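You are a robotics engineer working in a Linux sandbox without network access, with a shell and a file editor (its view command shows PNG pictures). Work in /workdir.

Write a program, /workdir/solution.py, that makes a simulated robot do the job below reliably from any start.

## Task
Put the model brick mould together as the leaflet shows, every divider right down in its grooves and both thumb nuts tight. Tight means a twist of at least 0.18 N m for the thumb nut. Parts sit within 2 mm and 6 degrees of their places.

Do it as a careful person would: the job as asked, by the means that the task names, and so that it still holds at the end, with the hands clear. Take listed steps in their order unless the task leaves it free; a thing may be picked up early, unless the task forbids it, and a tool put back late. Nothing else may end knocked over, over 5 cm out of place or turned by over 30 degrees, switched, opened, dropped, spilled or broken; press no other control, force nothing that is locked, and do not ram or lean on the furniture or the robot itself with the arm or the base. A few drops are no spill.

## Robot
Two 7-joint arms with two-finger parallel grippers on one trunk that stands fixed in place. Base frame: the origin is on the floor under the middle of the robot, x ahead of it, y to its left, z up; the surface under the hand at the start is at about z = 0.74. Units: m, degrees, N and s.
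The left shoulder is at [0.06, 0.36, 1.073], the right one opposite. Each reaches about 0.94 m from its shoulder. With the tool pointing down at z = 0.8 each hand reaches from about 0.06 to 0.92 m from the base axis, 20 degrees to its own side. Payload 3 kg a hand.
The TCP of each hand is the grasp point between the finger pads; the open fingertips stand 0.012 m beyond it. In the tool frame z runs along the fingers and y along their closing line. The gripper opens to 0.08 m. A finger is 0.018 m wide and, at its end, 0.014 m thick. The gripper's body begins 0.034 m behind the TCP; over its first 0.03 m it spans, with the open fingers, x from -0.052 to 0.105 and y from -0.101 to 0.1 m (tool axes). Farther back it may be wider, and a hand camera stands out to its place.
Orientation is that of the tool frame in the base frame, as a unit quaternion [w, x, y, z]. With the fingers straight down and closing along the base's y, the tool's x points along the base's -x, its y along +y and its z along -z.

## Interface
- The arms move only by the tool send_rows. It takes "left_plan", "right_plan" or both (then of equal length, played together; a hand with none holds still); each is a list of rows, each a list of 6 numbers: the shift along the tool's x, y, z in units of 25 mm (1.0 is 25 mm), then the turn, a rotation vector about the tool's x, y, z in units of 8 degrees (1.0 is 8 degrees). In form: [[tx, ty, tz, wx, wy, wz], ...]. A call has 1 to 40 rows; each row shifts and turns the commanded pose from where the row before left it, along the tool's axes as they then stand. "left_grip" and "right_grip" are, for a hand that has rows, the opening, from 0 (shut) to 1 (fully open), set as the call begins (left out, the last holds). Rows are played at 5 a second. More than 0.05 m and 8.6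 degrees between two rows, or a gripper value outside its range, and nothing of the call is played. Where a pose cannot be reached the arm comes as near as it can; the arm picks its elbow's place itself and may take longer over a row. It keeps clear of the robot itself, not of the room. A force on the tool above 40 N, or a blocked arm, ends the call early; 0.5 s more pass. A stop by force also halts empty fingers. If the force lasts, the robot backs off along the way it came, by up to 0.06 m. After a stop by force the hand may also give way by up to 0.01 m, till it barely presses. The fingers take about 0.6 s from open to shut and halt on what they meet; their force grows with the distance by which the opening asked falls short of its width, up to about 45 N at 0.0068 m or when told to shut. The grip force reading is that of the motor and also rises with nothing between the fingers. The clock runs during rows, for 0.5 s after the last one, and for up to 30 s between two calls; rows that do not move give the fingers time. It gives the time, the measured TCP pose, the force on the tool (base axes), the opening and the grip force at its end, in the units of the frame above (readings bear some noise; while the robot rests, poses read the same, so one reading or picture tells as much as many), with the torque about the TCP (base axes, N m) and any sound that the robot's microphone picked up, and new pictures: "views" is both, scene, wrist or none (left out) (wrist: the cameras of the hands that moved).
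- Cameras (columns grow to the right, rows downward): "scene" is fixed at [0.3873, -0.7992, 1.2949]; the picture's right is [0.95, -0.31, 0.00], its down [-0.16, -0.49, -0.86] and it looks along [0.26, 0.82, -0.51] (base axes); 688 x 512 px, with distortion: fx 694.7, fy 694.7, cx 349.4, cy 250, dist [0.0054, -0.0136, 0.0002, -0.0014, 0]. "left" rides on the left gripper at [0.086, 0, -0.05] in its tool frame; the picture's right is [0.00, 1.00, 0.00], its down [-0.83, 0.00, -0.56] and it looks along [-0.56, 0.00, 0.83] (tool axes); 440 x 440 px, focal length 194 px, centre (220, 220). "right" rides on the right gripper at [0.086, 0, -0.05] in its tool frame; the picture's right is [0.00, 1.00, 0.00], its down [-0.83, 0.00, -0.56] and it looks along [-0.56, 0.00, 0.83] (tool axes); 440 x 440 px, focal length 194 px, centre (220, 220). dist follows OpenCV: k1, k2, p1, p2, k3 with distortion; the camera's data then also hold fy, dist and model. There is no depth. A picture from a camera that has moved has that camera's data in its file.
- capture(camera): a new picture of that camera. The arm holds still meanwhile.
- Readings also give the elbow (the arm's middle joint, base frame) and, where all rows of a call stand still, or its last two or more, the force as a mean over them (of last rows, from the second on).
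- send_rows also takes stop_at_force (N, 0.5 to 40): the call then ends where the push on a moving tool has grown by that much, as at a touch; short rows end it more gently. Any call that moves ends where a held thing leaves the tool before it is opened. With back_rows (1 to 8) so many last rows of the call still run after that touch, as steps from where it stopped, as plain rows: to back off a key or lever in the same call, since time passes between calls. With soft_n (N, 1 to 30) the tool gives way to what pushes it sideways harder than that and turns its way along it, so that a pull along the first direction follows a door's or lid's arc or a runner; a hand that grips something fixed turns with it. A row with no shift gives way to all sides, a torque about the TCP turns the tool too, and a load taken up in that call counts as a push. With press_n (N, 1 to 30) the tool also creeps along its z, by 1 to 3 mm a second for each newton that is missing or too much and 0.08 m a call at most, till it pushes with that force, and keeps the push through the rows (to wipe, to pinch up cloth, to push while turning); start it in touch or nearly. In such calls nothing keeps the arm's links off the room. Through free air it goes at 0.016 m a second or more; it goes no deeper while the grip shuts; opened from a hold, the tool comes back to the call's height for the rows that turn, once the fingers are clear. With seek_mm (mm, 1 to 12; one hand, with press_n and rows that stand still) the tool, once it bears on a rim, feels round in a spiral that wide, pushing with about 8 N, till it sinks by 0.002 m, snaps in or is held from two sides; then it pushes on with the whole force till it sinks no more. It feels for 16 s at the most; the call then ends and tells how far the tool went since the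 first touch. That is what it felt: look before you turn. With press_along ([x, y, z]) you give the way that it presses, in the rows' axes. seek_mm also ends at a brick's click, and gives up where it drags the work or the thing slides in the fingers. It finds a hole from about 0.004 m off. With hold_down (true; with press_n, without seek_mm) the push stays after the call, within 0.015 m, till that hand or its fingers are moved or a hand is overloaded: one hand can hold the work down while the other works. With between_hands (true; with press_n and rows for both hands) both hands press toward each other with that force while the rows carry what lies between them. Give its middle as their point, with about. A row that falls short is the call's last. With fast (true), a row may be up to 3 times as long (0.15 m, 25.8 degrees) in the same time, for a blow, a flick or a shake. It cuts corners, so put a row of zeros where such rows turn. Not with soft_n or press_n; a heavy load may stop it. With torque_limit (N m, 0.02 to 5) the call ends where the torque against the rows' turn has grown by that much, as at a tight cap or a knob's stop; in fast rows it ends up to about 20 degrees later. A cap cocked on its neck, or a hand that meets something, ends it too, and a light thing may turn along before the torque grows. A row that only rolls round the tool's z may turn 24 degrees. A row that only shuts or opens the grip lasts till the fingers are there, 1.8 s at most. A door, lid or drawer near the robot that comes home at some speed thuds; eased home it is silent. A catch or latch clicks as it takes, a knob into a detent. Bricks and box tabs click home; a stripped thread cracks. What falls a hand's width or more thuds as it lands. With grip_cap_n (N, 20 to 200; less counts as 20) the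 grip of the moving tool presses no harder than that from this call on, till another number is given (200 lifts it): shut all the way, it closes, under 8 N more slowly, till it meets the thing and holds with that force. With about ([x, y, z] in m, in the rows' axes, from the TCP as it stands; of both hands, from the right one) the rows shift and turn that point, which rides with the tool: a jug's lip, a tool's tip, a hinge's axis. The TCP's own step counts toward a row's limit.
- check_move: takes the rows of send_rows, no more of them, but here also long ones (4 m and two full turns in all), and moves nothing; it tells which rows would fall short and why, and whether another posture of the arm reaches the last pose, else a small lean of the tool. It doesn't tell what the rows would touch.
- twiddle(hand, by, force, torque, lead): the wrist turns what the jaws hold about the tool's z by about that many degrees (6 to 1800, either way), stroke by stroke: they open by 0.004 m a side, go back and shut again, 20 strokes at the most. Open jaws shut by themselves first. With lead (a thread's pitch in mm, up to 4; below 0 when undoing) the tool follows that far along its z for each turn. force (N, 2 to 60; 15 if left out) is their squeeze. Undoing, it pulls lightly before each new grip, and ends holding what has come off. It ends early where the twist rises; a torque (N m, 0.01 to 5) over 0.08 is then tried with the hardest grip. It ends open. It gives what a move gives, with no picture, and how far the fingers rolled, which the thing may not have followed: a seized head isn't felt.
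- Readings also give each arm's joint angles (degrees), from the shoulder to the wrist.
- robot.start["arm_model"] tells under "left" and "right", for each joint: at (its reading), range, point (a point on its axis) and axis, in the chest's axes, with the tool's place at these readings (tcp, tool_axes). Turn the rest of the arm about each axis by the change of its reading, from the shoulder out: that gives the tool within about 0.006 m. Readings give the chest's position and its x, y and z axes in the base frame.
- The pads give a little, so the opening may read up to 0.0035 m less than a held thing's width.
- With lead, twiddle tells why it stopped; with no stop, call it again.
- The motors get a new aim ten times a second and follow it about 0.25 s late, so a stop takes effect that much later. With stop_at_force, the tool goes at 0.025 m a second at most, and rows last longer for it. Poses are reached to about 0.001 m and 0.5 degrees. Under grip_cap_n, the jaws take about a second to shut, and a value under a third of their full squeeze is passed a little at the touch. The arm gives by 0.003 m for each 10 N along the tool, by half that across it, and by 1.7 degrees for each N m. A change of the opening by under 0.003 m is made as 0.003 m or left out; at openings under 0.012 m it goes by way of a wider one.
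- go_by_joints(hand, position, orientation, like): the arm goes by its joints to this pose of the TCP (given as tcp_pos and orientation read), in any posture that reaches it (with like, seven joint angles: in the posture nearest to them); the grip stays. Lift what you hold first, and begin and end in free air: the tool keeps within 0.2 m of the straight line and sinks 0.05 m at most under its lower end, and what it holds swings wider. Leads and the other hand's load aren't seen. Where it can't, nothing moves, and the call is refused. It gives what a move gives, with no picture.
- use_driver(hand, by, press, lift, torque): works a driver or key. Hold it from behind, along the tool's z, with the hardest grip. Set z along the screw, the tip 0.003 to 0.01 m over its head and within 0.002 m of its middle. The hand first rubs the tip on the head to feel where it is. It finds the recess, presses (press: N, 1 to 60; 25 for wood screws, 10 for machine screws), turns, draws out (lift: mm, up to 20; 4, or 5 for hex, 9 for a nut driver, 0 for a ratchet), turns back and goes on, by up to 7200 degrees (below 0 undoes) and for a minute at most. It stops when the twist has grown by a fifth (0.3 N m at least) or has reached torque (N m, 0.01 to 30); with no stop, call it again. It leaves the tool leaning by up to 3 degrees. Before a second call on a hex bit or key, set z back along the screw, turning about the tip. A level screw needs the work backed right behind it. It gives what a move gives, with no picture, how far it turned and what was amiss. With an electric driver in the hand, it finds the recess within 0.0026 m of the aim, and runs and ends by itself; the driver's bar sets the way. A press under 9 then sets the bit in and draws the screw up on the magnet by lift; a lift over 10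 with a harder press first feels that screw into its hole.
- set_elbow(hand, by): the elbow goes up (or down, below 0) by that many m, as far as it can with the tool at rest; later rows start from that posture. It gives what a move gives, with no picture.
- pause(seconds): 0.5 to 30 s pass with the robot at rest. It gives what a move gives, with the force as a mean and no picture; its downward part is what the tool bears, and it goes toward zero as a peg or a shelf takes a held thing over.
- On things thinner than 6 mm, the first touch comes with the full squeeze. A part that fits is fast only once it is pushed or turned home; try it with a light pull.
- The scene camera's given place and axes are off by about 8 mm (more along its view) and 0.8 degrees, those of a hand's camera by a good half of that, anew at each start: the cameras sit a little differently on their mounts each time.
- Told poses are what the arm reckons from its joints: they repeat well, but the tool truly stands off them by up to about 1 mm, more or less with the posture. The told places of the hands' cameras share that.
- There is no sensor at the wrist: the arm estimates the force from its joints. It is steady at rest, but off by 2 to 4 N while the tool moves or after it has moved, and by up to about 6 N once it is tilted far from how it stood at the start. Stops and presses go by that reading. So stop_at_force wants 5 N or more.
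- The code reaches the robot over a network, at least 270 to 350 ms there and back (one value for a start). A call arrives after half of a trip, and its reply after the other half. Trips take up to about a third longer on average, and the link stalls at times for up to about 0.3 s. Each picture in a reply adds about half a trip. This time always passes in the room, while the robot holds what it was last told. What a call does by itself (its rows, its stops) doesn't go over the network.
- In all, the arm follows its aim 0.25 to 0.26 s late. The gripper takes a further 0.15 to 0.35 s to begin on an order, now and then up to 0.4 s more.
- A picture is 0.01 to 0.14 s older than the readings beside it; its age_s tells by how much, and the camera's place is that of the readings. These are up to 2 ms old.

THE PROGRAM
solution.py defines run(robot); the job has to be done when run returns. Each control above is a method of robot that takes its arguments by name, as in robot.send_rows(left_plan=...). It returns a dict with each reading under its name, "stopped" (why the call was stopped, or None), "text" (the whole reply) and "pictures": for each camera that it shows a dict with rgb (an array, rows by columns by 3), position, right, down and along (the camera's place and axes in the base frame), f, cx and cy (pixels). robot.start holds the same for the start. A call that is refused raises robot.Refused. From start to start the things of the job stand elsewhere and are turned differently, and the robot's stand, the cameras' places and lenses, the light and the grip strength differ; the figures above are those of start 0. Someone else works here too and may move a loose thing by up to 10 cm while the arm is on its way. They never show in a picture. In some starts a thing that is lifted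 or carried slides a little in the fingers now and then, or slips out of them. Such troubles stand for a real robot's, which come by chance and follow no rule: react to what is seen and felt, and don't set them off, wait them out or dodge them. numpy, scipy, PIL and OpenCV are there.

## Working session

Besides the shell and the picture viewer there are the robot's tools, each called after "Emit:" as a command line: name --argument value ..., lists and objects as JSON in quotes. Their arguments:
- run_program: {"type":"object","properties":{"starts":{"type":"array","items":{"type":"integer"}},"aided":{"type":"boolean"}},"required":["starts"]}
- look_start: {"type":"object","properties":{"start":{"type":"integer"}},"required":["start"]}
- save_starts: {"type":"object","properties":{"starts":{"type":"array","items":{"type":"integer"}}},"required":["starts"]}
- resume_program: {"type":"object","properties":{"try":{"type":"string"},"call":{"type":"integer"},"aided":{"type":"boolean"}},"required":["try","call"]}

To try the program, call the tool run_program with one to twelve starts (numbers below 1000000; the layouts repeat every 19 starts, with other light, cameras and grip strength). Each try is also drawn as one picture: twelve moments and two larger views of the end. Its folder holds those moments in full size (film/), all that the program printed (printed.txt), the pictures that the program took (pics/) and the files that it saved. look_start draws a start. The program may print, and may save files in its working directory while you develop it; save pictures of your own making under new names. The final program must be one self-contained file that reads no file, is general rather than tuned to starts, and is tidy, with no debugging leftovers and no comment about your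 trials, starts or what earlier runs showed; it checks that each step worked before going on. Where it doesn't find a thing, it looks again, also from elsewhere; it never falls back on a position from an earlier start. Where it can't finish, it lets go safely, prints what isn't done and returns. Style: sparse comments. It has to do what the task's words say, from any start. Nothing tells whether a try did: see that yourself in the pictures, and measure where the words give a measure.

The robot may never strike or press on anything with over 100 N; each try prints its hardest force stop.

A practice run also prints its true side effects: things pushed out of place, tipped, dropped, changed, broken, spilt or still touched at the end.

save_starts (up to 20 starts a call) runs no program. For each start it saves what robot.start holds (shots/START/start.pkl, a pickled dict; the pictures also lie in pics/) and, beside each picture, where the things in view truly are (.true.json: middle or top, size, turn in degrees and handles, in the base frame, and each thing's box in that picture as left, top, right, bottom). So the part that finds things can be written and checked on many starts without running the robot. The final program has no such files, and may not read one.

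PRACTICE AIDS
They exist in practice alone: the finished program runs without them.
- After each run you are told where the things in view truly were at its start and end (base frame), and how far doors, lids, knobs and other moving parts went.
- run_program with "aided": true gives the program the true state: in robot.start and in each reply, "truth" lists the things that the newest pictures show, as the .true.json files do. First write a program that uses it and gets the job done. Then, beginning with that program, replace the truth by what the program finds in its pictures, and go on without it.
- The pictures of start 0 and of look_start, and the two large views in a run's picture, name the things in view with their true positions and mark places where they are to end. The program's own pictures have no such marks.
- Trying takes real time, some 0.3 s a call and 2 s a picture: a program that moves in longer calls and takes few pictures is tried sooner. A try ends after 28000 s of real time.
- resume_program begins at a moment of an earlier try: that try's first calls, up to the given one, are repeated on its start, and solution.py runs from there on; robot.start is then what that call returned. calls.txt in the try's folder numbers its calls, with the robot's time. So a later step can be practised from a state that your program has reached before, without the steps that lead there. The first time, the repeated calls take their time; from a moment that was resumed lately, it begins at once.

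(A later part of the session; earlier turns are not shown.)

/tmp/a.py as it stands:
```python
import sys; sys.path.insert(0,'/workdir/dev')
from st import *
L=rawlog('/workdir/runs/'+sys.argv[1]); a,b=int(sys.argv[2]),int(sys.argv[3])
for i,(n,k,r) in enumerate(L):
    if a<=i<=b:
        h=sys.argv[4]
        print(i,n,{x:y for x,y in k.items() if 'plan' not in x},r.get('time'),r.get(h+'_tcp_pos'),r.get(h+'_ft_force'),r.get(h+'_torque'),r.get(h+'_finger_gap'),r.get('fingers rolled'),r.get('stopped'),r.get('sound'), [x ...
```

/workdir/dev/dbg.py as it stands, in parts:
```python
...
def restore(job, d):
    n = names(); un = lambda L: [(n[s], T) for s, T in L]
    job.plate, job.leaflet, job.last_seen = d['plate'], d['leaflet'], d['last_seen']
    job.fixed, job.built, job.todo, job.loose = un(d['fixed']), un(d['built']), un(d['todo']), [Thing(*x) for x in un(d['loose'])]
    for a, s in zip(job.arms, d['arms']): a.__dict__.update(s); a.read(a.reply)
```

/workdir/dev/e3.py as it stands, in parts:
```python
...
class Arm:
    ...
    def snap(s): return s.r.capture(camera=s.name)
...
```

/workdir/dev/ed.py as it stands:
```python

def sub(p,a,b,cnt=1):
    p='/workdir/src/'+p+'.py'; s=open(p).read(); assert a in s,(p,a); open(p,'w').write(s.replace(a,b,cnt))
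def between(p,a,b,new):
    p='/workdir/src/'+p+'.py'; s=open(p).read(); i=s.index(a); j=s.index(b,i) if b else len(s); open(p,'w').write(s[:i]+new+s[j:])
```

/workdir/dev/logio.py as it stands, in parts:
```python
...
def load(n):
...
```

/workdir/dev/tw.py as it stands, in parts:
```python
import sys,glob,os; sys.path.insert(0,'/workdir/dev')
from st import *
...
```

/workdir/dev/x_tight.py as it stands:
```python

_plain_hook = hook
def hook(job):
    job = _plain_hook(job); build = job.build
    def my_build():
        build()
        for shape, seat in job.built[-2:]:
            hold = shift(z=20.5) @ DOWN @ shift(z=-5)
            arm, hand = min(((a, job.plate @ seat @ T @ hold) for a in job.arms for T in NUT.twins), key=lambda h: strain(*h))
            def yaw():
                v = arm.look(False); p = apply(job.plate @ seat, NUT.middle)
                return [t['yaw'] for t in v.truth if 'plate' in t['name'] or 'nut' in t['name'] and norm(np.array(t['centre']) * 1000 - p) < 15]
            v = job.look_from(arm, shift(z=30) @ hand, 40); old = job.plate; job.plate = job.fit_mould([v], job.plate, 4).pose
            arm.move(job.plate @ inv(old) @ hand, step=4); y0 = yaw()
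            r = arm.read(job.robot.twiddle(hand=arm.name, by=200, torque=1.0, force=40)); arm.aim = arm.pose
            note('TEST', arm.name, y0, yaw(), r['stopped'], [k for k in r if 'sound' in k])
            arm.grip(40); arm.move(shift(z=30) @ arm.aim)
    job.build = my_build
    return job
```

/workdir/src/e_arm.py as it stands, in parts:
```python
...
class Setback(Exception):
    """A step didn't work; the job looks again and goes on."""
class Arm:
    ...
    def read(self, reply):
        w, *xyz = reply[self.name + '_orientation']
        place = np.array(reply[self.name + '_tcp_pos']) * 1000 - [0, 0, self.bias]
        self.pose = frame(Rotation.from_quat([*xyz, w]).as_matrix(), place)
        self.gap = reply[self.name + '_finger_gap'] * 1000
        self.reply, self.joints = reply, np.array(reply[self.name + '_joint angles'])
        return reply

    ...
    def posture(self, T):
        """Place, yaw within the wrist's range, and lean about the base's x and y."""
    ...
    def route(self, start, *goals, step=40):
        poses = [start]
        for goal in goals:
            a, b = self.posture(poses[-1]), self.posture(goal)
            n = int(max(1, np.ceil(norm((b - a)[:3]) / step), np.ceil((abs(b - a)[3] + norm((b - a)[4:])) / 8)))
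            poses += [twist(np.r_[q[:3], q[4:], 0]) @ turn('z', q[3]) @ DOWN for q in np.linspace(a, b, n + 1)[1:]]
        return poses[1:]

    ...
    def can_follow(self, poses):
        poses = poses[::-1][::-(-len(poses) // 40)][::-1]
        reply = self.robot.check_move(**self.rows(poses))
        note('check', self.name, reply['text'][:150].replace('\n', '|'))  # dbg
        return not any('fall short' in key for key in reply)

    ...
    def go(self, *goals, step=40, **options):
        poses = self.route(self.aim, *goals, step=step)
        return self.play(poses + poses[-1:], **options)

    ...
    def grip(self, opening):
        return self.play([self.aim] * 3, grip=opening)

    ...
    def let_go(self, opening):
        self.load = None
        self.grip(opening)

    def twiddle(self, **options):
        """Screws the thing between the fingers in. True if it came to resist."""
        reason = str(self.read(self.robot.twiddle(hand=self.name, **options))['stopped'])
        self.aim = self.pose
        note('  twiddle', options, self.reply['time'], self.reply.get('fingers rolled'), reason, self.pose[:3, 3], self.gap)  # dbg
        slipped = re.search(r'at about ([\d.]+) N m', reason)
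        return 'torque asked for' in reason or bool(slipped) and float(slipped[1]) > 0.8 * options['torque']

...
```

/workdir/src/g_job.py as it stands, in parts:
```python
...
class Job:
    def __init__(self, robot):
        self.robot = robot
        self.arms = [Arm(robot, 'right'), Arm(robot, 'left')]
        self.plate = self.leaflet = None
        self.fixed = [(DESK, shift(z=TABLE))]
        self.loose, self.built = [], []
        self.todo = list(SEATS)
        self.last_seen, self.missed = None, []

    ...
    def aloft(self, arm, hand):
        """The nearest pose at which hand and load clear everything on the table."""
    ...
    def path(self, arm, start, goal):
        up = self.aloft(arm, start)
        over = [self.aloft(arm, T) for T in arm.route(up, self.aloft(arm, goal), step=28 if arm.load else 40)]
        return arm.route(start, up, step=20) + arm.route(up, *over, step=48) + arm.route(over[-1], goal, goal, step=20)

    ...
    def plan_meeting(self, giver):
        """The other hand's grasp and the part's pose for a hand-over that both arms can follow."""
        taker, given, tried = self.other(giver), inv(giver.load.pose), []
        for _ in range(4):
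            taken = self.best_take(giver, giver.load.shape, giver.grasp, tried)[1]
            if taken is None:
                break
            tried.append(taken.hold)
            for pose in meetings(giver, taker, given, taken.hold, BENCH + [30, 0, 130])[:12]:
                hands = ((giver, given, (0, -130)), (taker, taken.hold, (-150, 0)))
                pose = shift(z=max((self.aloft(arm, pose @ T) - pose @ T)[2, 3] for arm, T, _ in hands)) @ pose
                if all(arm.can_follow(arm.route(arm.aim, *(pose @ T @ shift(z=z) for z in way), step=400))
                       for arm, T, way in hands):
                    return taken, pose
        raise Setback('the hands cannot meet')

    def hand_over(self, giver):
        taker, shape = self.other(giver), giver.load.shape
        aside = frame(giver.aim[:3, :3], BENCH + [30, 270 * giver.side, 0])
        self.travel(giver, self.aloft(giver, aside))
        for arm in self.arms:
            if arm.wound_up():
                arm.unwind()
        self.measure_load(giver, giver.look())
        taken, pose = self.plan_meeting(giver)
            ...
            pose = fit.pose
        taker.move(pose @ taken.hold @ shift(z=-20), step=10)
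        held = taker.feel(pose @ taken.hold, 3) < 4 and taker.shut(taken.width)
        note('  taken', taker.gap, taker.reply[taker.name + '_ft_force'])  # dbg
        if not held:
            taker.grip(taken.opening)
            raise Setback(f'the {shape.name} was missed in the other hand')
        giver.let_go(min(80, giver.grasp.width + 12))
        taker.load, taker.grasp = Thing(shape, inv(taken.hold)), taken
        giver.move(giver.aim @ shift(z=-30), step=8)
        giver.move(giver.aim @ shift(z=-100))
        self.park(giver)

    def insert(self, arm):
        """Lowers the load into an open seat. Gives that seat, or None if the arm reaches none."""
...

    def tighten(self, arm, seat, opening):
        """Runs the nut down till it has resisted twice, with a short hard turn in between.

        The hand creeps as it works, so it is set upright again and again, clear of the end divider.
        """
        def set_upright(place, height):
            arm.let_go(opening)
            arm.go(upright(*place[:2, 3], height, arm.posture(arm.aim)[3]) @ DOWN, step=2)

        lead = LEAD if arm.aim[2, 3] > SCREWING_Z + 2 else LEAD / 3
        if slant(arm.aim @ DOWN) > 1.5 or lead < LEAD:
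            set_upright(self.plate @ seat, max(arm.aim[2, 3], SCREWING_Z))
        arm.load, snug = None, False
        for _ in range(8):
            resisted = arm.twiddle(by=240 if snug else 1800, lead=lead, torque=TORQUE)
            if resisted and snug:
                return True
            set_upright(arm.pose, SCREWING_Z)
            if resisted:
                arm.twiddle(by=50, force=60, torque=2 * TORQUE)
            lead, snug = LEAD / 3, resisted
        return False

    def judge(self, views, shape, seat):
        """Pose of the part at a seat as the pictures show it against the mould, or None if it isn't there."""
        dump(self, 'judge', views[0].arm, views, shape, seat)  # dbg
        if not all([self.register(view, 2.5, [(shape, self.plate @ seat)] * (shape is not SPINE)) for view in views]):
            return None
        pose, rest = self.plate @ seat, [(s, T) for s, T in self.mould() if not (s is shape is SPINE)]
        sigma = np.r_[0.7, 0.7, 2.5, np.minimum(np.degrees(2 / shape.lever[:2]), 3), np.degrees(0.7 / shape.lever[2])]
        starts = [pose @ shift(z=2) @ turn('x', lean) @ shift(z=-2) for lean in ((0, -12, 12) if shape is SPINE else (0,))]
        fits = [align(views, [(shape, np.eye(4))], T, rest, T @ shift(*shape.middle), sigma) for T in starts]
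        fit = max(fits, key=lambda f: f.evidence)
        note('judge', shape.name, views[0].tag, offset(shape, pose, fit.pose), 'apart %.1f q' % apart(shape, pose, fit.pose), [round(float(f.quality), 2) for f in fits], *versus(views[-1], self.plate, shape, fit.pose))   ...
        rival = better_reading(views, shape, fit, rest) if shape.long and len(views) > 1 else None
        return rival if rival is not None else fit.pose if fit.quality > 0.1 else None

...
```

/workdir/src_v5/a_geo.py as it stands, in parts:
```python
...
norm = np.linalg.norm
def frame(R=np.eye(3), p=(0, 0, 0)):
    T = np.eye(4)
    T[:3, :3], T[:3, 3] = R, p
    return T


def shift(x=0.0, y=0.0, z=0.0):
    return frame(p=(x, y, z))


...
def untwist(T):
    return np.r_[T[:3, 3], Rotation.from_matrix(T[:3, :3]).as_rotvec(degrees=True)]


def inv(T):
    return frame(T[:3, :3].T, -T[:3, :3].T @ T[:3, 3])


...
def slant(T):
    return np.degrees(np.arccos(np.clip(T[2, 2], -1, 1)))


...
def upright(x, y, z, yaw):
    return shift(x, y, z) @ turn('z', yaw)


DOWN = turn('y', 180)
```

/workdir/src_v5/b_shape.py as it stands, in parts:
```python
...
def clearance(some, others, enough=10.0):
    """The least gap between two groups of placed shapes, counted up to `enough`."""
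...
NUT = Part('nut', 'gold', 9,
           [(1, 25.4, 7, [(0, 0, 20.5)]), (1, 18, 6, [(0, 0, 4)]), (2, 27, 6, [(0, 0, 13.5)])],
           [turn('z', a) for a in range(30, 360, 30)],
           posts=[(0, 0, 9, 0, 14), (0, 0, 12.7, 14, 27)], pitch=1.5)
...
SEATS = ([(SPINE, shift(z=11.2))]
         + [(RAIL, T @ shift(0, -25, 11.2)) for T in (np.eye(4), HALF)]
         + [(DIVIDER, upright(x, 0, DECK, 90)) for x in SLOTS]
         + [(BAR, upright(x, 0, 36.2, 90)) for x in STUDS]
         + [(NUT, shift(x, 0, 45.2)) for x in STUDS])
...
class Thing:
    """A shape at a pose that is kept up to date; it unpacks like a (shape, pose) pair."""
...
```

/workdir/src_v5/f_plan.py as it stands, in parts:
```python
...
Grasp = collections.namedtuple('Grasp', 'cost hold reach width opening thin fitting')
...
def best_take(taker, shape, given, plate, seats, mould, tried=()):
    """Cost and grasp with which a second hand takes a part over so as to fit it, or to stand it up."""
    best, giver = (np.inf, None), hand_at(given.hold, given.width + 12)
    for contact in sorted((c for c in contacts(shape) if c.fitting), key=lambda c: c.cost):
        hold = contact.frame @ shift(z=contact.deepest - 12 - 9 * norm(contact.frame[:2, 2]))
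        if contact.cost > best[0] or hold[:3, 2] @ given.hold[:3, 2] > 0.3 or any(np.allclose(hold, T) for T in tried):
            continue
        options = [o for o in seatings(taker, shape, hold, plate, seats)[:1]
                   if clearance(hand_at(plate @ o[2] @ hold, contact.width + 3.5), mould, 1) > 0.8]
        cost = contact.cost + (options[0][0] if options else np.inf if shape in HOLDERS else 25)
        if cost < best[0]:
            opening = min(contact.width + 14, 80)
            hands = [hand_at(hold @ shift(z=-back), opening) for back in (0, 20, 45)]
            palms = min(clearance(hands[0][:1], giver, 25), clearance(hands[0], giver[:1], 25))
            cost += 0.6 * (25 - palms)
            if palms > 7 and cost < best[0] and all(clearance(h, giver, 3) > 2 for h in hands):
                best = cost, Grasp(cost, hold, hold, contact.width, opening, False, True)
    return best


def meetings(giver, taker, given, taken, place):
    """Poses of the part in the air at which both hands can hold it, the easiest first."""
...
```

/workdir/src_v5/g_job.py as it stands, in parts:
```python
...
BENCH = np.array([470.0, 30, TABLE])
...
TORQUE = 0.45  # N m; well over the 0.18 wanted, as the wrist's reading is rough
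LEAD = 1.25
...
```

```bash
cd /workdir; cat > /tmp/e2.py <<'E'
import sys; sys.path.insert(0,'/workdir/dev')
from ed import *
sub('f_plan',"hold = contact.frame @ shift(z=contact.deepest - 12 - 9 * norm(contact.frame[:2, 2]))","hold = contact.frame @ shift(z=contact.deepest - 12 - 9 * norm(contact.frame[:2, 2]) - 3.5 * (shape is NUT))")
sub('f_plan','''            if palms > 7 and cost < best[0] and all(clearance(h, giver, 3) > 2 for h in hands):
                best = cost, Grasp(cost, hold, hold, contact.width, opening, False, True)
''','''            fingers = min(clearance(hand, giver, 6) for hand in hands) if palms > 7 and cost < best[0] else 0
            cost += 2 * (6 - fingers)
            if fingers > 2 and cost < best[0]:
                best = cost, Grasp(cost, hold, hold, contact.width, opening, False, True)
''')
sub('g_job',"self.last_seen, self.missed = None, []","self.last_seen, self.missed, self.unmet = None, [], []")
between('g_job','            for pose in meetings(','    def hand_over(','''            poses = [pose for pose in meetings(giver, taker, given, taken.hold, BENCH + [30, 0, 130])
                     if all(norm(untwist(inv(T) @ pose @ taken.hold)[3:]) > 25 for T in self.unmet)]
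            for pose in poses[:12]:
                hands = ((giver, given, (0, -130)), (taker, taken.hold, (-150, 0)))
                pose = shift(z=max((self.aloft(arm, pose @ T) - pose @ T)[2, 3] for arm, T, _ in hands)) @ pose
                if all(arm.can_follow(arm.route(arm.aim, *(pose @ T @ shift(z=z) for z in way), step=400))
                       for arm, T, way in hands):
                    self.unmet.append(pose @ taken.hold)
                    return taken, pose
        self.unmet = []
        raise Setback('the hands cannot meet')

''')
sub('g_job','''        taker.load, taker.grasp = Thing(shape, inv(taken.hold)), taken
''','''        taker.load, taker.grasp, self.unmet = Thing(shape, inv(taken.hold)), taken, []
''')
E
python /tmp/e2.py; cat dev/mk.sh dev/rec.py; cat dev/drop.py; ls dev
```

```text
#!/bin/bash
# mk.sh extra-files: builds solution.py from src plus dev extras
cd /workdir; cat src/*.py "$@" > solution.py; python3 -m py_compile solution.py

class Recorder:
    """dev only: logs calls and replies"""
    def __init__(self, robot):
        self._r = robot; self.count = -1; self.truth = None; self.Refused = robot.Refused
        self.start = robot.start
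        self._add('start', {}, robot.start)
    def _add(self, name, k, r):
        d = {a: b for a, b in r.items() if a != 'pictures'}
        d['pictures'] = {c: {**p, 'rgb': cv2.imencode('.png', p['rgb'])[1]} for c, p in (r.get('pictures') or {}).items()}
        import pickle
        self.count += 1; self.truth = r.get('truth')
        with open('log.pkl', 'ab') as f: pickle.dump((name, k, d), f)
    def __getattr__(self, name):
        def f(**k):
            r = getattr(self._r, name)(**k); self._add(name, k, r); return r
        return f

DROP_P = dict(spine=0.8, rail=0.35, divider=0.15, bar=0.25, nut=0.4)
def hook(job):
    """dev only: lets go of parts on the way, to practise the recovery"""
    rng = np.random.default_rng(int(sum(job.robot.start['left_joint angles']) * 10 + job.robot.start['right_tcp_pos'][0] * 1e4))
    st = dict(armed=False, done=set(), n=collections.Counter())
    insert, advance = job.insert, job.advance
    def my_insert(arm):
        key = len(job.todo)
        st['armed'] = key not in st['done'] and rng.random() < DROP_P[arm.load.shape.name]
        st['done'].add(key)
        job.park(job.other(arm))
        return insert(arm)
    def my_advance(shape):
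        st['n'][len(job.todo)] += 1
        snapshot(job)
        if st['n'][len(job.todo)] > 7:
            note('#### END', shape.name)
            job.todo.clear()
            return
        return advance(shape)
    job.insert, job.advance = my_insert, my_advance
    for arm in job.arms:
        def my_play(poses, grip=None, arm=arm, play=arm.play, **o):
            if st['armed'] and arm.load and len(poses) > 4:
                st['armed'] = False
                k = int(rng.integers(1, max(2, len(poses) * (0.45 if rng.random() < 0.5 else 0.95))))
                play(poses[:k])
                note('#### DROP', arm.load.shape.name, k, len(poses), arm.pose[:3, 3], job.robot.count)
                play(poses[k:k + 3], grip=min(80, arm.grasp.width + 14))
            return play(poses, grip, **o)
        arm.play = my_play
    return job
anom.py
base.py
c1.py
c2.py
c3.py
c4.py
cal.pkl
cal1.py
cal2.py
cal3.py
cal4.py
cal8.pkl
calls.py
col.py
col8.pkl
d8.py
dbg.py
drop.py
e1.py
e2.py
e3.py
e4.py
e5.py
e6.py
e7.py
ed.py
elbow.py
f1.py
fk.py
j2.py
joints.py
logio.py
meets.py
mk.sh
mont.py
moved.py
mover.py
ov.sh
pics.py
rec.py
rect.py
s1.py
s12.pkl
s2.py
s3.py
s4.py
s5.py
s6.py
s7.pkl
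s7.py
sn.py
st.py
st1.py
st2.py
st3.py
st4.py
st5.py
st6.py
t1.py
t10.py
t11.py
t12.py
t2.py
t3.py
t4.py
t5.py
t6.py
t7.py
t8.py
t9.py
tr.py
track.py
tw.py
v1.py
viz.py
x_elbow.py
x_t2.py
x_tight.py
```

```bash
cd /workdir; cat > dev/x_resume.py <<'E'

_hook0 = hook
def hook(job):
    import pickle
    job = _hook0(job); name, call = open('/workdir/dev/resume.txt').read().split(); snaps = []
    with open('/workdir/runs/%s/snap.pkl' % name, 'rb') as f:
        while True:
            try: snaps.append(pickle.load(f))
            except EOFError: break
    d = [s for s in snaps if s['call'] <= int(call)][-1]
    def explore():
        restore(job, d)
        for a in job.arms: a.rest_joints = np.array([5., -3, 2, 130, 0, 53, 7])
        seats = list(SEATS)
        job.todo = [next(s for s in seats if s[0] is x[0] and np.allclose(s[1], x[1])) for x in job.todo]
    job.explore = explore
    return job
E
python - <<'E'
import pickle
f=open('/workdir/runs/025_start65/snap.pkl','rb'); 
while True:
    try: d=pickle.load(f); print(d['call'],len(d['todo']),end='; ')
    except EOFError: break
E
echo "025_start65 333" > dev/resume.txt; dev/mk.sh dev/rec.py dev/dbg.py dev/x_resume.py dev/x_tight.py
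```

```text
34 12; 55 11; 79 10; 102 9; 133 8; 155 7; 177 6; 199 5; 221 4; 245 3; 259 3; 283 2; 313 1; 328 1; 333 1; 391 1; 454 1; 514 1; 574 1; 634 1; 
```

Emit:
resume_program --try "025_start65" --call 333 --aided true

```text
start 65: the program ran to its end; ended at 1341 s after 101 calls; force stops 0; side effects: none; picture: runs/026_start65/film.png
truly, at the start (base frame, m): mould plate middle [0.715, 0.05, 0.768], turned -97.0 degrees; slotted spine middle [0.824, 0.344, 0.764], turned -90.0 degrees; mould divider middle [0.619, 0.404, 0.769], turned -90.0 degrees; mould divider middle [0.619, 0.284, 0.769], turned -90.0 degrees; mould divider middle [0.684, 0.404, 0.769], turned -90.0 degrees; mould divider middle [0.684, 0.284, 0.769], turned -90.0 degrees; mould divider middle [0.749, 0.344, 0.769], turned -90.0 degrees; side rail middle [0.8, -0.22, 0.762], turned -90.0 degrees; clamp bar middle [0.685, -0.13, 0.752], turned -90.0 degrees; side rail middle [0.875, -0.238, 0.762], turned -95.0 degrees; clamp bar middle [0.685, -0.19, 0.752], turned -90.0 degrees; thumb nut middle [0.65, -0.255, 0.761], turned -90.0 degrees; thumb nut middle [0.71, -0.305, 0.761], turned -90.0 degrees; clamp parts board middle [0.76, -0.22, 0.744], turned -90.0 degrees; divider parts board middle [0.729, 0.344, 0.75], turned -90.0 degrees
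truly, at the end (base frame, m): mould plate middle [0.712, 0.053, 0.768], turned -98.0 degrees; slotted spine middle [0.713, 0.053, 0.767], turned -98.0 degrees; mould divider middle [0.724, 0.128, 0.777], turned 171.0 degrees; mould divider middle [0.707, 0.015, 0.777], turned 172.0 degrees; mould divider middle [0.718, 0.091, 0.777], turned 172.0 degrees; mould divider middle [0.702, -0.022, 0.777], turned 172.0 degrees; mould divider middle [0.713, 0.053, 0.777], turned 172.0 degrees; side rail middle [0.688, 0.057, 0.767], turned -99.0 degrees; clamp bar middle [0.699, -0.042, 0.782], turned -99.0 degrees; side rail middle [0.737, 0.049, 0.767], turned 82.0 degrees; clamp bar middle [0.727, 0.149, 0.782], turned 81.0 degrees; thumb nut middle [0.698, -0.043, 0.8], turned -81.0 degrees; thumb nut middle [0.727, 0.149, 0.8], turned -167.0 degrees; divider parts board middle [0.729, 0.344, 0.75], turned -90.0 degrees; clamp parts board middle [0.76, -0.22, 0.744], turned -90.0 degrees
The mould is together and both nuts are tight.
```

```bash
cd /workdir; cut -c1-220 runs/026_start65/dbg.txt
```

```text
search nut [470.   30.  753.5]
found nut [502.3 -63.7 753.1] 180 top 626 q 0.76
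== nut right pass 882.10
pick nut right 9 True q 0.74 [ 0.7  1.1 -0.6 -0.   0.  -0. ] hand [502.3 -63.6 768.6  86.1  -0.   -0. ] open 34 [ 0.  0. -2.]
  near q 0.60 0.65 [-0.7  0.4  0.3 -0.   0.  -0. ] [ 0.  -0.  -0.4 -0.   0.   0. ]
  shut -0.66 17.10
  load 18 [-0.7 -0.   0.1 -0.  -0.6 -0. ] q 0.38
check right every row is in reach
check left every row is in reach
meet [499.9  14.4 937.3  80.   89.7   0.1] [500.1  45.6 938.  -50.  -89.7   0.1] [ 0.  0. 29.]
  load 25 [ 0.  -0.  -0.6 -0.  -0.7 -0. ] q 0.31
  swung 25 [ 0.  -0.1 -0.5  0.  -0.8 -0.1] q 0.32
  take 33 [ 0.8 -2.2 -3.   0.6  0.2  0. ] q 0.51
  take 35 [-0.6  0.6 -0.8  1.3 -0.6 -0. ] q 0.51
  taken 25.50 [-2.7, 0.8, 3.5]
  load 55 [-0.2  0.2 -0.9 -0.4  0.5  0. ] q 0.49
  plate [-0.5  0.7  0.1  0.1 -0.1 -0. ] q 0.52 | plate err [-0.7  1.   0.1] rel err [-0.2 -0.8  0.9] true [-118.3  -11.7  102.2]
  load 58 [-0.2  0.  -1.  -0.3  0.7 -0. ] q 0.48
  plate [ 0.3  0.2 -0.1 -0.  -0.1 -0. ] q 0.51 | plate err [-0.5  1.2  0.1] rel err [-0.1 -0.3  0.2] true [-96.5   0.   71.3]
  stop left 993.00 [-0.8  0.1 10.2] [-1.5, 0.4, 1.6] 25.50 stopped in row 7 (left hand): the force on the tool changed by as much as was asked; the c 
  load 61 [-0.2 -0.1 -0.7 -0.   2.6 -0. ] q 0.43
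  plate [-0.4 -0.3  0.2  0.   0.1  0.1] q 0.49 | plate err [-0.8  0.8  0.2] rel err [-0.1 -0.6  0.1] true [-96.6   0.2  66.2]
  depth [ 0.2 -0.4  7.6] F [-1.5, 0.4, 1.6]
  twiddle {'by': 1800, 'lead': 1.25, 'torque': 0.3} 1058.60 1060.00 None [726.1 147.4 818.6] 40.60
  twiddle {'by': 1800, 'lead': 0.4166666666666667, 'torque': 0.3} 1125.10 900.00 None [725.6 147.4 812.9] 40.60
  twiddle {'by': 1800, 'lead': 0.4166666666666667, 'torque': 0.3} 1172.70 209.00 the twist at the wrist rose to the torque asked for [725.1 147.1 815.7] 40.60
  twiddle {'by': 50, 'force': 60, 'torque': 0.6} 1182.50 50.00 None [725.2 147.2 816.6] 39.10
  twiddle {'by': 240, 'lead': 0.4166666666666667, 'torque': 0.3} 1212.40 240.00 None [726.  148.3 817.7] 39.70
  twiddle {'by': 1800, 'lead': 0.4166666666666667, 'torque': 0.3} 1242.00 94.00 the twist at the wrist rose to the torque asked for [725.2 148.7 816.8] 40.60
  twiddle {'by': 50, 'force': 60, 'torque': 0.6} 1252.00 50.00 None [725.7 148.5 816.7] 39.40
  twiddle {'by': 240, 'lead': 0.4166666666666667, 'torque': 0.3} 1266.00 17.00 the twist at the wrist rose to the torque asked for [725.8 148.3 816.6] 40.60
judge nut 82 [ 0.5 -0.2 -0.6  1.4  1.3  0. ] apart 1.1 q [0.46] | plate err [-0.8  1.   0.2] rel err [ 1.2 -0.7  0.1] true [-97.7   0.5  58.1]
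TEST left [-97.0, -79.0] [-98.0, -80.0] None []
TEST left [-98.0, -165.0] [-98.0, -167.0] None []
```

```bash
cd /workdir; cat > /tmp/e3.py <<'E'
import sys; sys.path.insert(0,'/workdir/dev')
from ed import *
between('g_job','    def tighten(','    def judge(','''    def tighten(self, arm, seat, opening):
        """Runs the nut down till it has resisted twice, each time followed by a short turn with the hardest grip.

        The hand creeps as it works, so it is set upright again and again, clear of the end divider.
        """
        def set_upright(place, height):
            arm.let_go(opening)
            arm.go(upright(*place[:2, 3], height, arm.posture(arm.aim)[3]) @ DOWN, step=2)

        if slant(arm.aim @ DOWN) > 1.5 or arm.aim[2, 3] < SCREWING_Z:
            set_upright(self.plate @ seat, max(arm.aim[2, 3], SCREWING_Z))
        arm.load, resisted = None, 0
        for _ in range(12):
            if arm.twiddle(by=240 if resisted else 1800, lead=LEAD, torque=TORQUE):
                arm.twiddle(by=50, force=60, torque=1.5 * TORQUE)
                resisted += 1
            if resisted == 2:
                return True
            set_upright(arm.pose, SCREWING_Z)
        return False

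''')
sub('g_job','+ 19.5','+ 20')
E
python /tmp/e3.py; dev/mk.sh dev/rec.py dev/dbg.py dev/x_tight.py; sed -n 22,45p runs/025_start66/dbg.txt | cut -c1-200; export OMP_NUM_THREADS=1; python /tmp/a.py 025_start66 40 47 left | cut -c1-330
```

```text
== spine left direct 75.30
pick spine left 37 True q 1.03 [ 1.7  0.3  0.7 -0.4 -0.1 -0.1] hand [794.4 389.6 775.4 -92.   -0.1  -0. ] open 20 [ 0.  0. 26.]
  near q 1.08 0.99 [-0.2  0.4  0.1 -0.   0.1 -0. ] [-0.1  0.2 -0.2  0.  -0.   0.1]
  ways 96 0 [16]
  shut -0.15 3.70
  stop left 109.90 [ 87.1 229.5  -0.7] [-1.3, 1.2, -1.0] 0.00 stopped in row 5 (left hand): the held thing left the tool; the commanded pose is now the  
!! the spine slipped out of the fingers
search spine [779.3 352.3 837.3]
  confirm divider [718.9 392.6 769.1] 0.59
  ways [(38, 180, 0), (110, 0, -1)]
found spine [793.8 390.4 764.1] 0 top 1664 q 0.72
== spine left direct 120.60
pick spine left 52 True q 1.04 [ 0.8  0.1  0.3 -0.3 -0.1  0. ] hand [793.9 390.4 775.6 -91.9  -0.1  -0.1] open 20 [ 0.  0. 26.]
  near q 1.03 1.04 [ 0.2  0.2  0.3 -0.1  0.   0.1] [ 0.2  0.1  0.4 -0.1  0.   0.1]
  ways 98 0 [19]
  shut 0.00 3.60
  stop left 145.80 [ 62.1 162.3  -0.5] [-1.3, 1.3, 0.3] 0.00 stopped in row 8 (left hand): the held thing left the tool; the commanded pose is now the  
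!! the spine slipped out of the fingers
search spine [754.3 285.1 837.5]
  confirm divider [718.9 392.6 769.1] 0.82
  confirm divider [651.6 334.6 769.1] 0.64
  ways [(32, 180, -1), (127, 0, -1)]
found spine [771.9 333.2 762.9] 0 top 2029 q 0.67
== spine left direct 156.70
40 send_rows {} 101.8 [0.7944, 0.3912, 0.7948] [-0.9, 1.8, 1.0] [-0.26, -0.04, 0.05] 0.02 None None None []
41 send_rows {'stop_at_force': 7} 104.5 [0.7948, 0.3913, 0.7731] [0.1, 0.0, 0.5] [-0.07, -0.04, -0.06] 0.02 None None None []
42 send_rows {'left_grip': 0.0} 106.3 [0.7948, 0.3913, 0.773] [0.4, 0.4, 0.5] [-0.1, -0.01, -0.06] 0.0037 None None None []
43 send_rows {} 108.0 [0.7945, 0.3916, 0.7907] [0.1, 0.8, -0.2] [-0.11, 0.14, -0.07] 0.0037 None None None []
44 send_rows {} 109.9 [0.7793, 0.3523, 0.8346] [-1.3, 1.2, -1.0] [-0.18, -0.07, -0.05] 0.0 None stopped in row 5 (left hand): the held thing left the tool; the commanded pose is now the measured one None []
45 send_rows {'left_grip': 1.0} 112.6 [0.7711, 0.3833, 0.871] [0.2, 0.1, -0.6] [-0.04, -0.04, 0.01] 0.08 None None None []
46 capture {'camera': 'left'} None None None None None None None None []
47 send_rows {'left_grip': 1.0} 116.6 [0.7474, 0.3531, 0.8711] [-0.8, 0.3, -1.3] [-0.09, -0.09, -0.01] 0.08 None None None []
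```

Emit:
run_program --starts '[67,68,69,70,71,72]' --aided true

```text
start 67: the program ran to its end; ended at 1437 s after 391 calls; force stops 0; side effects: none; picture: runs/027_start67/film.png
truly, at the start (base frame, m): mould plate middle [0.678, 0.101, 0.768], turned -101.0 degrees; slotted spine middle [0.786, 0.38, 0.764], turned -98.0 degrees; mould divider middle [0.591, 0.468, 0.769], turned -98.0 degrees; mould divider middle [0.574, 0.349, 0.769], turned -98.0 degrees; mould divider middle [0.655, 0.459, 0.769], turned -98.0 degrees; mould divider middle [0.639, 0.34, 0.769], turned -98.0 degrees; mould divider middle [0.711, 0.39, 0.769], turned -98.0 degrees; side rail middle [0.747, -0.175, 0.762], turned -85.0 degrees; clamp bar middle [0.626, -0.095, 0.752], turned -85.0 degrees; side rail middle [0.812, -0.17, 0.762], turned -85.0 degrees; clamp bar middle [0.63, -0.155, 0.752], turned -85.0 degrees; thumb nut middle [0.601, -0.222, 0.761], turned -85.0 degrees; thumb nut middle [0.664, -0.267, 0.761], turned -85.0 degrees; divider parts board middle [0.692, 0.393, 0.75], turned -98.0 degrees; clamp parts board middle [0.707, -0.179, 0.744], turned -85.0 degrees
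truly, at the end (base frame, m): mould plate middle [0.677, 0.102, 0.768], turned -103.0 degrees; slotted spine middle [0.677, 0.101, 0.767], turned -102.0 degrees; mould divider middle [0.694, 0.176, 0.777], turned 167.0 degrees; mould divider middle [0.669, 0.065, 0.777], turned 167.0 degrees; mould divider middle [0.685, 0.139, 0.777], turned 167.0 degrees; mould divider middle [0.661, 0.027, 0.777], turned 167.0 degrees; mould divider middle [0.677, 0.102, 0.777], turned 167.0 degrees; side rail middle [0.653, 0.108, 0.767], turned -103.0 degrees; clamp bar middle [0.657, 0.008, 0.782], turned -103.0 degrees; side rail middle [0.702, 0.096, 0.767], turned 78.0 degrees; clamp bar middle [0.698, 0.197, 0.782], turned -103.0 degrees; thumb nut middle [0.656, 0.007, 0.8], turned -106.0 degrees; thumb nut middle [0.698, 0.196, 0.8], turned -89.0 degrees; divider parts board middle [0.692, 0.393, 0.75], turned -98.0 degrees; clamp parts board middle [0.708, -0.179, 0.744], turned -85.0 degrees
The mould is together and both nuts are tight.

start 68: the program ran to its end; ended at 1441 s after 417 calls; force stops 0; side effects: none; picture: runs/027_start68/film.png
truly, at the start (base frame, m): mould plate middle [0.726, 0.104, 0.768], turned -92.0 degrees; slotted spine middle [0.846, 0.396, 0.764], turned -93.0 degrees; mould divider middle [0.645, 0.467, 0.769], turned -93.0 degrees; mould divider middle [0.639, 0.347, 0.769], turned -93.0 degrees; mould divider middle [0.71, 0.463, 0.769], turned -93.0 degrees; mould divider middle [0.703, 0.343, 0.769], turned -93.0 degrees; mould divider middle [0.771, 0.4, 0.769], turned -93.0 degrees; side rail middle [0.803, -0.179, 0.762], turned -91.0 degrees; clamp bar middle [0.69, -0.086, 0.752], turned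 -91.0 degrees; side rail middle [0.868, -0.18, 0.762], turned -91.0 degrees; clamp bar middle [0.689, -0.146, 0.752], turned -91.0 degrees; thumb nut middle [0.652, -0.211, 0.761], turned -91.0 degrees; thumb nut middle [0.711, -0.262, 0.761], turned -91.0 degrees; clamp parts board middle [0.763, -0.178, 0.744], turned -91.0 degrees; divider parts board middle [0.751, 0.401, 0.75], turned -93.0 degrees
truly, at the end (base frame, m): mould plate middle [0.725, 0.102, 0.768], turned -93.0 degrees; slotted spine middle [0.725, 0.102, 0.767], turned -93.0 degrees; mould divider middle [0.729, 0.178, 0.777], turned 177.0 degrees; mould divider middle [0.724, 0.065, 0.777], turned 177.0 degrees; mould divider middle [0.727, 0.14, 0.777], turned 177.0 degrees; mould divider middle [0.722, 0.027, 0.777], turned 177.0 degrees; mould divider middle [0.726, 0.103, 0.777], turned 177.0 degrees; side rail middle [0.7, 0.104, 0.767], turned -93.0 degrees; clamp bar middle [0.721, 0.006, 0.782], turned -93.0 degrees; side rail middle [0.75, 0.101, 0.767], turned 87.0 degrees; clamp bar middle [0.731, 0.2, 0.782], turned -94.0 degrees; thumb nut middle [0.72, 0.005, 0.8], turned -108.0 degrees; thumb nut middle [0.73, 0.199, 0.8], turned -107.0 degrees; divider parts board middle [0.751, 0.401, 0.75], turned -93.0 degrees; clamp parts board middle [0.763, -0.178, 0.744], turned -91.0 degrees
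The mould is together and both nuts are tight.

start 69: the program ran to its end; ended at 1249 s after 395 calls; force stops 0; side effects: none; picture: runs/027_start69/film.png
truly, at the start (base frame, m): mould plate middle [0.669, 0.084, 0.768], turned -92.0 degrees; slotted spine middle [0.803, 0.357, 0.764], turned -88.0 degrees; mould divider middle [0.597, 0.411, 0.769], turned -88.0 degrees; mould divider middle [0.6, 0.291, 0.769], turned -88.0 degrees; mould divider middle [0.662, 0.413, 0.769], turned -88.0 degrees; mould divider middle [0.665, 0.293, 0.769], turned -88.0 degrees; mould divider middle [0.728, 0.355, 0.769], turned -88.0 degrees; side rail middle [0.747, -0.199, 0.762], turned -86.0 degrees; clamp bar middle [0.626, -0.118, 0.752], turned -86.0 degrees; side rail middle [0.812, -0.195, 0.762], turned -86.0 degrees; clamp bar middle [0.63, -0.178, 0.752], turned -86.0 degrees; thumb nut middle [0.6, -0.245, 0.761], turned -86.0 degrees; thumb nut middle [0.663, -0.291, 0.761], turned -86.0 degrees; divider parts board middle [0.708, 0.354, 0.75], turned -88.0 degrees; clamp parts board middle [0.707, -0.202, 0.744], turned -86.0 degrees
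truly, at the end (base frame, m): mould plate middle [0.667, 0.084, 0.768], turned -93.0 degrees; slotted spine middle [0.667, 0.083, 0.767], turned -93.0 degrees; mould divider middle [0.67, 0.159, 0.777], turned 177.0 degrees; mould divider middle [0.665, 0.045, 0.777], turned 177.0 degrees; mould divider middle [0.668, 0.121, 0.777], turned 177.0 degrees; mould divider middle [0.663, 0.008, 0.777], turned 177.0 degrees; mould divider middle [0.666, 0.083, 0.777], turned 177.0 degrees; side rail middle [0.642, 0.085, 0.767], turned -93.0 degrees; clamp bar middle [0.661, -0.013, 0.782], turned -93.0 degrees; side rail middle [0.691, 0.082, 0.767], turned 87.0 degrees; clamp bar middle [0.672, 0.181, 0.782], turned -93.0 degrees; thumb nut middle [0.662, -0.013, 0.8], turned -78.0 degrees; thumb nut middle [0.672, 0.18, 0.8], turned -28.0 degrees; divider parts board middle [0.708, 0.354, 0.75], turned -88.0 degrees; clamp parts board middle [0.707, -0.202, 0.744], turned -86.0 degrees
the rail slipped out of the fingers
The mould is together and both nuts are tight.

start 70: the program ran to its end; ended at 1349 s after 410 calls; force stops 0; side effects: none; picture: runs/027_start70/film.png
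truly, at the start (base frame, m): mould plate middle [0.726, 0.125, 0.768], turned -93.0 degrees; slotted spine middle [0.837, 0.394, 0.764], turned -97.0 degrees; mould divider middle [0.641, 0.478, 0.769], turned -97.0 degrees; mould divider middle [0.626, 0.358, 0.769], turned -97.0 degrees; mould divider middle [0.705, 0.47, 0.769], turned -97.0 degrees; mould divider middle [0.691, 0.351, 0.769], turned -97.0 degrees; mould divider middle [0.763, 0.403, 0.769], turned -97.0 degrees; side rail middle [0.8, -0.18, 0.762], turned -88.0 degrees; clamp bar middle [0.682, -0.094, 0.752], turned -88.0 degrees; side rail middle [0.865, -0.178, 0.762], turned -88.0 degrees; clamp bar middle [0.684, -0.154, 0.752], turned -88.0 degrees; thumb nut middle [0.651, -0.22, 0.761], turned -88.0 degrees; thumb nut middle [0.713, -0.268, 0.761], turned -88.0 degrees; clamp parts board middle [0.76, -0.181, 0.744], turned -88.0 degrees
truly, at the end (base frame, m): mould plate middle [0.725, 0.124, 0.768], turned -96.0 degrees; slotted spine middle [0.725, 0.124, 0.767], turned -95.0 degrees; mould divider middle [0.732, 0.2, 0.777], turned 174.0 degrees; mould divider middle [0.722, 0.087, 0.777], turned 174.0 degrees; mould divider middle [0.729, 0.162, 0.777], turned 174.0 degrees; mould divider middle [0.718, 0.049, 0.777], turned 174.0 degrees; mould divider middle [0.725, 0.124, 0.777], turned 174.0 degrees; side rail middle [0.7, 0.127, 0.767], turned -96.0 degrees; clamp bar middle [0.715, 0.029, 0.782], turned -96.0 degrees; side rail middle [0.75, 0.122, 0.767], turned 85.0 degrees; clamp bar middle [0.734, 0.221, 0.782], turned -96.0 degrees; thumb nut middle [0.716, 0.028, 0.8], turned -102.0 degrees; thumb nut middle [0.734, 0.221, 0.8], turned -119.0 degrees; divider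 parts board middle [0.743, 0.405, 0.75], turned -97.0 degrees; clamp parts board middle [0.76, -0.181, 0.744], turned -88.0 degrees
the nut has been moved
The mould is together and both nuts are tight.

start 71: the program ran to its end; ended at 1336 s after 384 calls; force stops 0; side effects: none; picture: runs/027_start71/film.png
truly, at the start (base frame, m): mould plate middle [0.656, 0.068, 0.768], turned -113.0 degrees; slotted spine middle [0.786, 0.356, 0.764], turned -93.0 degrees; mould divider middle [0.585, 0.428, 0.769], turned -93.0 degrees; mould divider middle [0.578, 0.308, 0.769], turned -93.0 degrees; mould divider middle [0.65, 0.424, 0.769], turned -93.0 degrees; mould divider middle [0.643, 0.304, 0.769], turned -93.0 degrees; mould divider middle [0.712, 0.36, 0.769], turned -93.0 degrees; side rail middle [0.75, -0.22, 0.762], turned -90.0 degrees; clamp bar middle [0.635, -0.13, 0.752], turned -90.0 degrees; side rail middle [0.815, -0.22, 0.762], turned -90.0 degrees; clamp bar middle [0.635, -0.19, 0.752], turned -90.0 degrees; thumb nut middle [0.6, -0.255, 0.761], turned -90.0 degrees; thumb nut middle [0.66, -0.305, 0.761], turned -90.0 degrees; divider parts board middle [0.692, 0.361, 0.75], turned -93.0 degrees; clamp parts board middle [0.71, -0.22, 0.744], turned -90.0 degrees
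truly, at the end (base frame, m): mould plate middle [0.655, 0.067, 0.768], turned -114.0 degrees; slotted spine middle [0.655, 0.068, 0.767], turned -114.0 degrees; mould divider middle [0.686, 0.137, 0.777], turned 156.0 degrees; mould divider middle [0.64, 0.033, 0.777], turned 156.0 degrees; mould divider middle [0.671, 0.102, 0.777], turned 156.0 degrees; mould divider middle [0.625, -0.002, 0.777], turned 156.0 degrees; mould divider middle [0.655, 0.067, 0.777], turned 156.0 degrees; side rail middle [0.632, 0.078, 0.767], turned -114.0 degrees; clamp bar middle [0.616, -0.021, 0.782], turned -114.0 degrees; side rail middle [0.678, 0.058, 0.767], turned 66.0 degrees; clamp bar middle [0.695, 0.157, 0.782], turned -114.0 degrees; thumb nut middle [0.616, -0.021, 0.8], turned -111.0 degrees; thumb nut middle [0.694, 0.156, 0.8], turned -72.0 degrees; divider parts board middle [0.692, 0.361, 0.75], turned -93.0 degrees; clamp parts board middle [0.71, -0.22, 0.744], turned -90.0 degrees
The mould is together and both nuts are tight.

start 72: the program ran to its end; ended at 1624 s after 425 calls; force stops 0; side effects: none; picture: runs/027_start72/film.png
truly, at the start (base frame, m): mould plate middle [0.663, 0.055, 0.768], turned -78.0 degrees; slotted spine middle [0.81, 0.363, 0.764], turned -91.0 degrees; mould divider middle [0.606, 0.427, 0.769], turned -91.0 degrees; mould divider middle [0.604, 0.307, 0.769], turned -91.0 degrees; mould divider middle [0.671, 0.426, 0.769], turned -91.0 degrees; mould divider middle [0.669, 0.306, 0.769], turned -91.0 degrees; mould divider middle [0.735, 0.365, 0.769], turned -91.0 degrees; side rail middle [0.752, -0.223, 0.762], turned -91.0 degrees; clamp bar middle [0.639, -0.131, 0.752], turned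 -91.0 degrees; side rail middle [0.817, -0.225, 0.762], turned -91.0 degrees; clamp bar middle [0.638, -0.191, 0.752], turned -91.0 degrees; thumb nut middle [0.601, -0.255, 0.761], turned -91.0 degrees; thumb nut middle [0.66, -0.306, 0.761], turned -91.0 degrees; divider parts board middle [0.715, 0.365, 0.75], turned -91.0 degrees; clamp parts board middle [0.712, -0.222, 0.744], turned -91.0 degrees
truly, at the end (base frame, m): mould plate middle [0.664, 0.057, 0.768], turned -81.0 degrees; slotted spine middle [0.664, 0.057, 0.767], turned -80.0 degrees; mould divider middle [0.651, 0.132, 0.777], turned -171.0 degrees; mould divider middle [0.67, 0.02, 0.777], turned -171.0 degrees; mould divider middle [0.657, 0.094, 0.777], turned -171.0 degrees; mould divider middle [0.676, -0.017, 0.777], turned -171.0 degrees; mould divider middle [0.664, 0.057, 0.777], turned -171.0 degrees; side rail middle [0.639, 0.053, 0.767], turned -80.0 degrees; clamp bar middle [0.648, 0.154, 0.782], turned -81.0 degrees; side rail middle [0.688, 0.061, 0.767], turned 99.0 degrees; clamp bar middle [0.68, -0.038, 0.782], turned -81.0 degrees; thumb nut middle [0.68, -0.039, 0.8], turned -111.0 degrees; thumb nut middle [0.648, 0.153, 0.8], turned -113.0 degrees; divider parts board middle [0.715, 0.365, 0.75], turned -91.0 degrees; clamp parts board middle [0.712, -0.222, 0.744], turned -91.0 degrees
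the mould plate is not to be seen
The mould is together and both nuts are tight.
```

```bash
cd /workdir; for s in 67 68 69 70 71 72; do echo "--- $s"; grep -E "twiddle|TEST|^!!|^mould" runs/027_start$s/dbg.txt | sed -E "s/\{'by': ([0-9]+).*\}/\1/; s/the twist at the wrist rose to the torque asked for/T/; s/  twiddle //" | awk '{printf "%s; ", $0} END {print ""}' | cut -c1-1500; done
```

```text
--- 67
1800 740.90 1070.00 None [659.6   6.  816.5] 40.70; 1800 806.70 900.00 None [659.7   5.9 815.4] 40.70; 1800 847.20 232.00 T [659.2   6.2 816.1] 40.30; 50 863.70 50.00 None [659.5   5.9 816.3] 39.20; 240 902.60 122.00 T [658.7   5.9 817.6] 40.30; 50 919.30 50.00 None [659.    6.  817.5] 39.20; 1800 1073.30 1060.00 None [696.  196.9 816.8] 40.70; 1800 1139.40 900.00 None [695.7 196.5 813.1] 40.70; 1800 1187.80 286.00 T [695.7 196.3 816.9] 40.30; 50 1204.90 50.00 None [695.4 196.6 816.8] 39.20; 240 1228.90 240.00 None [694.4 198.1 817.6] 40.70; 240 1261.00 240.00 None [696.6 196.6 817.3] 40.00; 240 1297.10 240.00 None [696.7 196.9 817.1] 40.70; 240 1335.60 148.00 T [696.9 197.7 817.2] 40.30; 50 1352.20 50.00 None [697.  197.2 817.3] 39.20; TEST right [-102.0, -103.0] [-102.0, -106.0] None []; TEST left [-102.0, -87.0] [-103.0, -89.0] None []; 
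--- 68
1800 803.90 1070.00 None [722.9   7.  816.1] 40.90; 1800 871.50 900.00 None [722.8   7.3 813.8] 40.80; 1800 912.20 261.00 T [723.2   7.1 816.2] 40.40; 50 925.50 2.00 T [723.5   7.1 816.2] 39.10; 240 957.70 169.00 T [723.2   7.5 817.7] 40.50; 50 972.60 19.00 T [723.4   7.2 817.7] 39.10; 1800 1126.50 1070.00 None [728.4 201.5 811.9] 40.00; 1800 1200.10 900.00 None [731.1 193.  810.5] 60.70; 1800 1263.10 415.00 T [728.6 197.1 815.6] 40.50; 50 1276.40 1.00 T [728.6 197.  815.5] 39.40; 240 1300.30 240.00 None [729.4 198.  817.7] 39.80; 240 1349.40 111.00 T [730.6 197.5 816.7] 40.40; 50 1365.20 50.00 None [730.3 197.2 816.5] 39.10; TEST left [-92.0, -103.0] [-93.0, -108.0] None []; TEST left [-93.0, -105.0] [-93.0, -107.0] None []; 
--- 69
!! the rail slipped out of the fingers; 1800 747.10 1080.00 None [665.2 -12.1 816.4] 40.60; 1800 812.10 900.00 None [665.4 -12.2 814.1] 40.60; 1800 851.10 219.00 T [665.  -12.5 816.6] 39.50; 50 858.60 50.00 None [665.4 -12.2 816.7] 39.30; 240 874.90 17.00 T [665.5 -12.4 816.6] 39.60; 50 882.40 50.00 None [665.3 -12.7 816.6] 39.60; 1800 1033.20 1070.00 None [670.2 180.3 818. ] 40.70; 1800 1097.80 900.00 None [668.5 180.4 814.3] 40.70; 1800 1144.00 208.00 T [668.4 180.2 816.1] 40.50; 50 1152.10 50.00 None [668.2 180.  816.2] 39.50; 240 1167.40 2.00 T [668.  180.  816.9] 39.60; 50 1174.90 50.00 None [667.7 180.3 817.1] 39.60; TEST left [-91.0, -73.0] [-92.0, -77.0] None []; TEST left [-92.0, -24.0] [-93.0, -28.0] None []; 
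--- 70
1800 764.30 1060.00 None [720.   28.2 815.4] 40.70; 1800 830.30 900.00 None [719.6  28.1 813.7] 40.70; 1800 877.70 234.00 T [719.3  28.1 816.5] 40.30; 50 892.40 21.00 T [719.5  28.1 816.3] 39.30; 240 924.60 212.00 T [718.1  28.2 817.5] 39.60; 50 932.30 50.00 None [718.4  28.2 817.4] 39.60; !! the nut has been moved; 1800 1113.50 1060.00 None [733.4 220.4 816.8] 40.70; 1800 1180.70 900.00 None [731.9 220.6 815.9] 40.70; 1800 1227.60 234.00 T [731.9 220.2 816.2] 40.50; 50 1241.80 17.00 T [732.3 219.5 816.5] 40.30; 240 1258.50 21.00 T [732.2 219.3 817. ] 40.50; 50 1274.70 50.00 None [732.3 218.7 817. ] 39.60; TEST left [-94.0, -99.0] [-95.0, -102.0] None []; TEST left [-95.0, -116.0] [-96.0, -119.0] None []; 
--- 71
1800 721.80 1060.00 None [617.7 -21.9 816.4] 40.80; 1800 787.50 900.00 None [617.5 -20.5 812.8] 40.80; 1800 838.40 298.00 T [617.2 -21.  816.5] 40.30; 50 851.60 1.00 T [617.5 -20.9 816.6] 39.20; 240 891.90 177.00 T [616.4 -20.8 816.8] 39.60; 50 906.10 21.00 T [616.5 -20.  817. ] 39.10; 1800 1061.20 1080.00 None [693.1 156.6 815.5] 40.90; 1800 1127.00 900.00 None [692.3 157.2 814.8] 40.80; 1800 1167.20 236.00 T [692.2 156.8 816.5] 40.30; 50 1180.40 2.00 T [692.4 156.9 816.4] 39.30; 240 1223.30 240.00 None [691.8 157.2 817.6] 40.60; 240 1242.50 43.00 T [691.4 157.3 817. ] 39.50; 50 1258.80 50.00 None [691.2 157.8 817.3] 40.00; TEST left [-113.0, -106.0] [-113.0, -110.0] None []; TEST left [-113.0, -70.0] [-114.0, -72.0] None []; 
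--- 72
mould [662.8  52.2 742. ] -78.03 0.6752618 0.10; mould [663.4  52.3 741.8] -77.91 0.6163348 0.10; mould [664.3  43.3 742. ] -77.81 0.5749296 0.08; !! the mould plate is not to be seen; 1800 810.20 1070.00 None [682.8 -41.3 820.4] 40.60; 1800 876.60 890.00 None [683.5 -41.3 817.4] 40.60; 1800 915.90 210.00 T [683.4 -41.4 816.2] 40.30; 50 933.00 50.00 None [682.9 -41.7 816.6] 39.40; 240 963.10 114.00 T [683.6 -41.6 817.4] 39.40; 50 979.80 50.00 None [683.1 -41.8 818.1] 39.00; 1800 1095.00 1040.00 None [643.5 147.4 817.8] 41.00; 1800 1160.70 900.00 None [642.8 147.8 815.9] 40.60; 1800 1210.40 297.00 T [641.9 147.3 817.9] 40.30; 50 1227.10 50.00 None [642.6 147.9 818.2] 39.40; 240 1262.00 240.00 None [641.2 148.5 817.2] 40.60; 240 1297.60 240.00 None [643.3 148.6 817.2] 39.70; 240 1332.80 240.00 None [643.1 148.6 817.3] 39.70; 240 1367.60 240.00 None [643.2 148.3 817.7] 39.70; 240 1410.90 240.00 None [641.7 149.  816.7] 39.70; 240 1435.10 240.00 None [644.1 149.8 818.4] 40.60; 240 1467.80 240.00 None [643.9 150.  817.8] 39.70; 240 1509.80 158.00 T [644.9 151.4 817.8] 40.30; 50 1524.50 19.00 T [645.2 151.7 817.7] 39.40; TEST left [-79.0, -105.0] [-80.0, -110.0] None []; TEST right [-80.0, -111.0] [-81.0, -113.0] None []; 
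```

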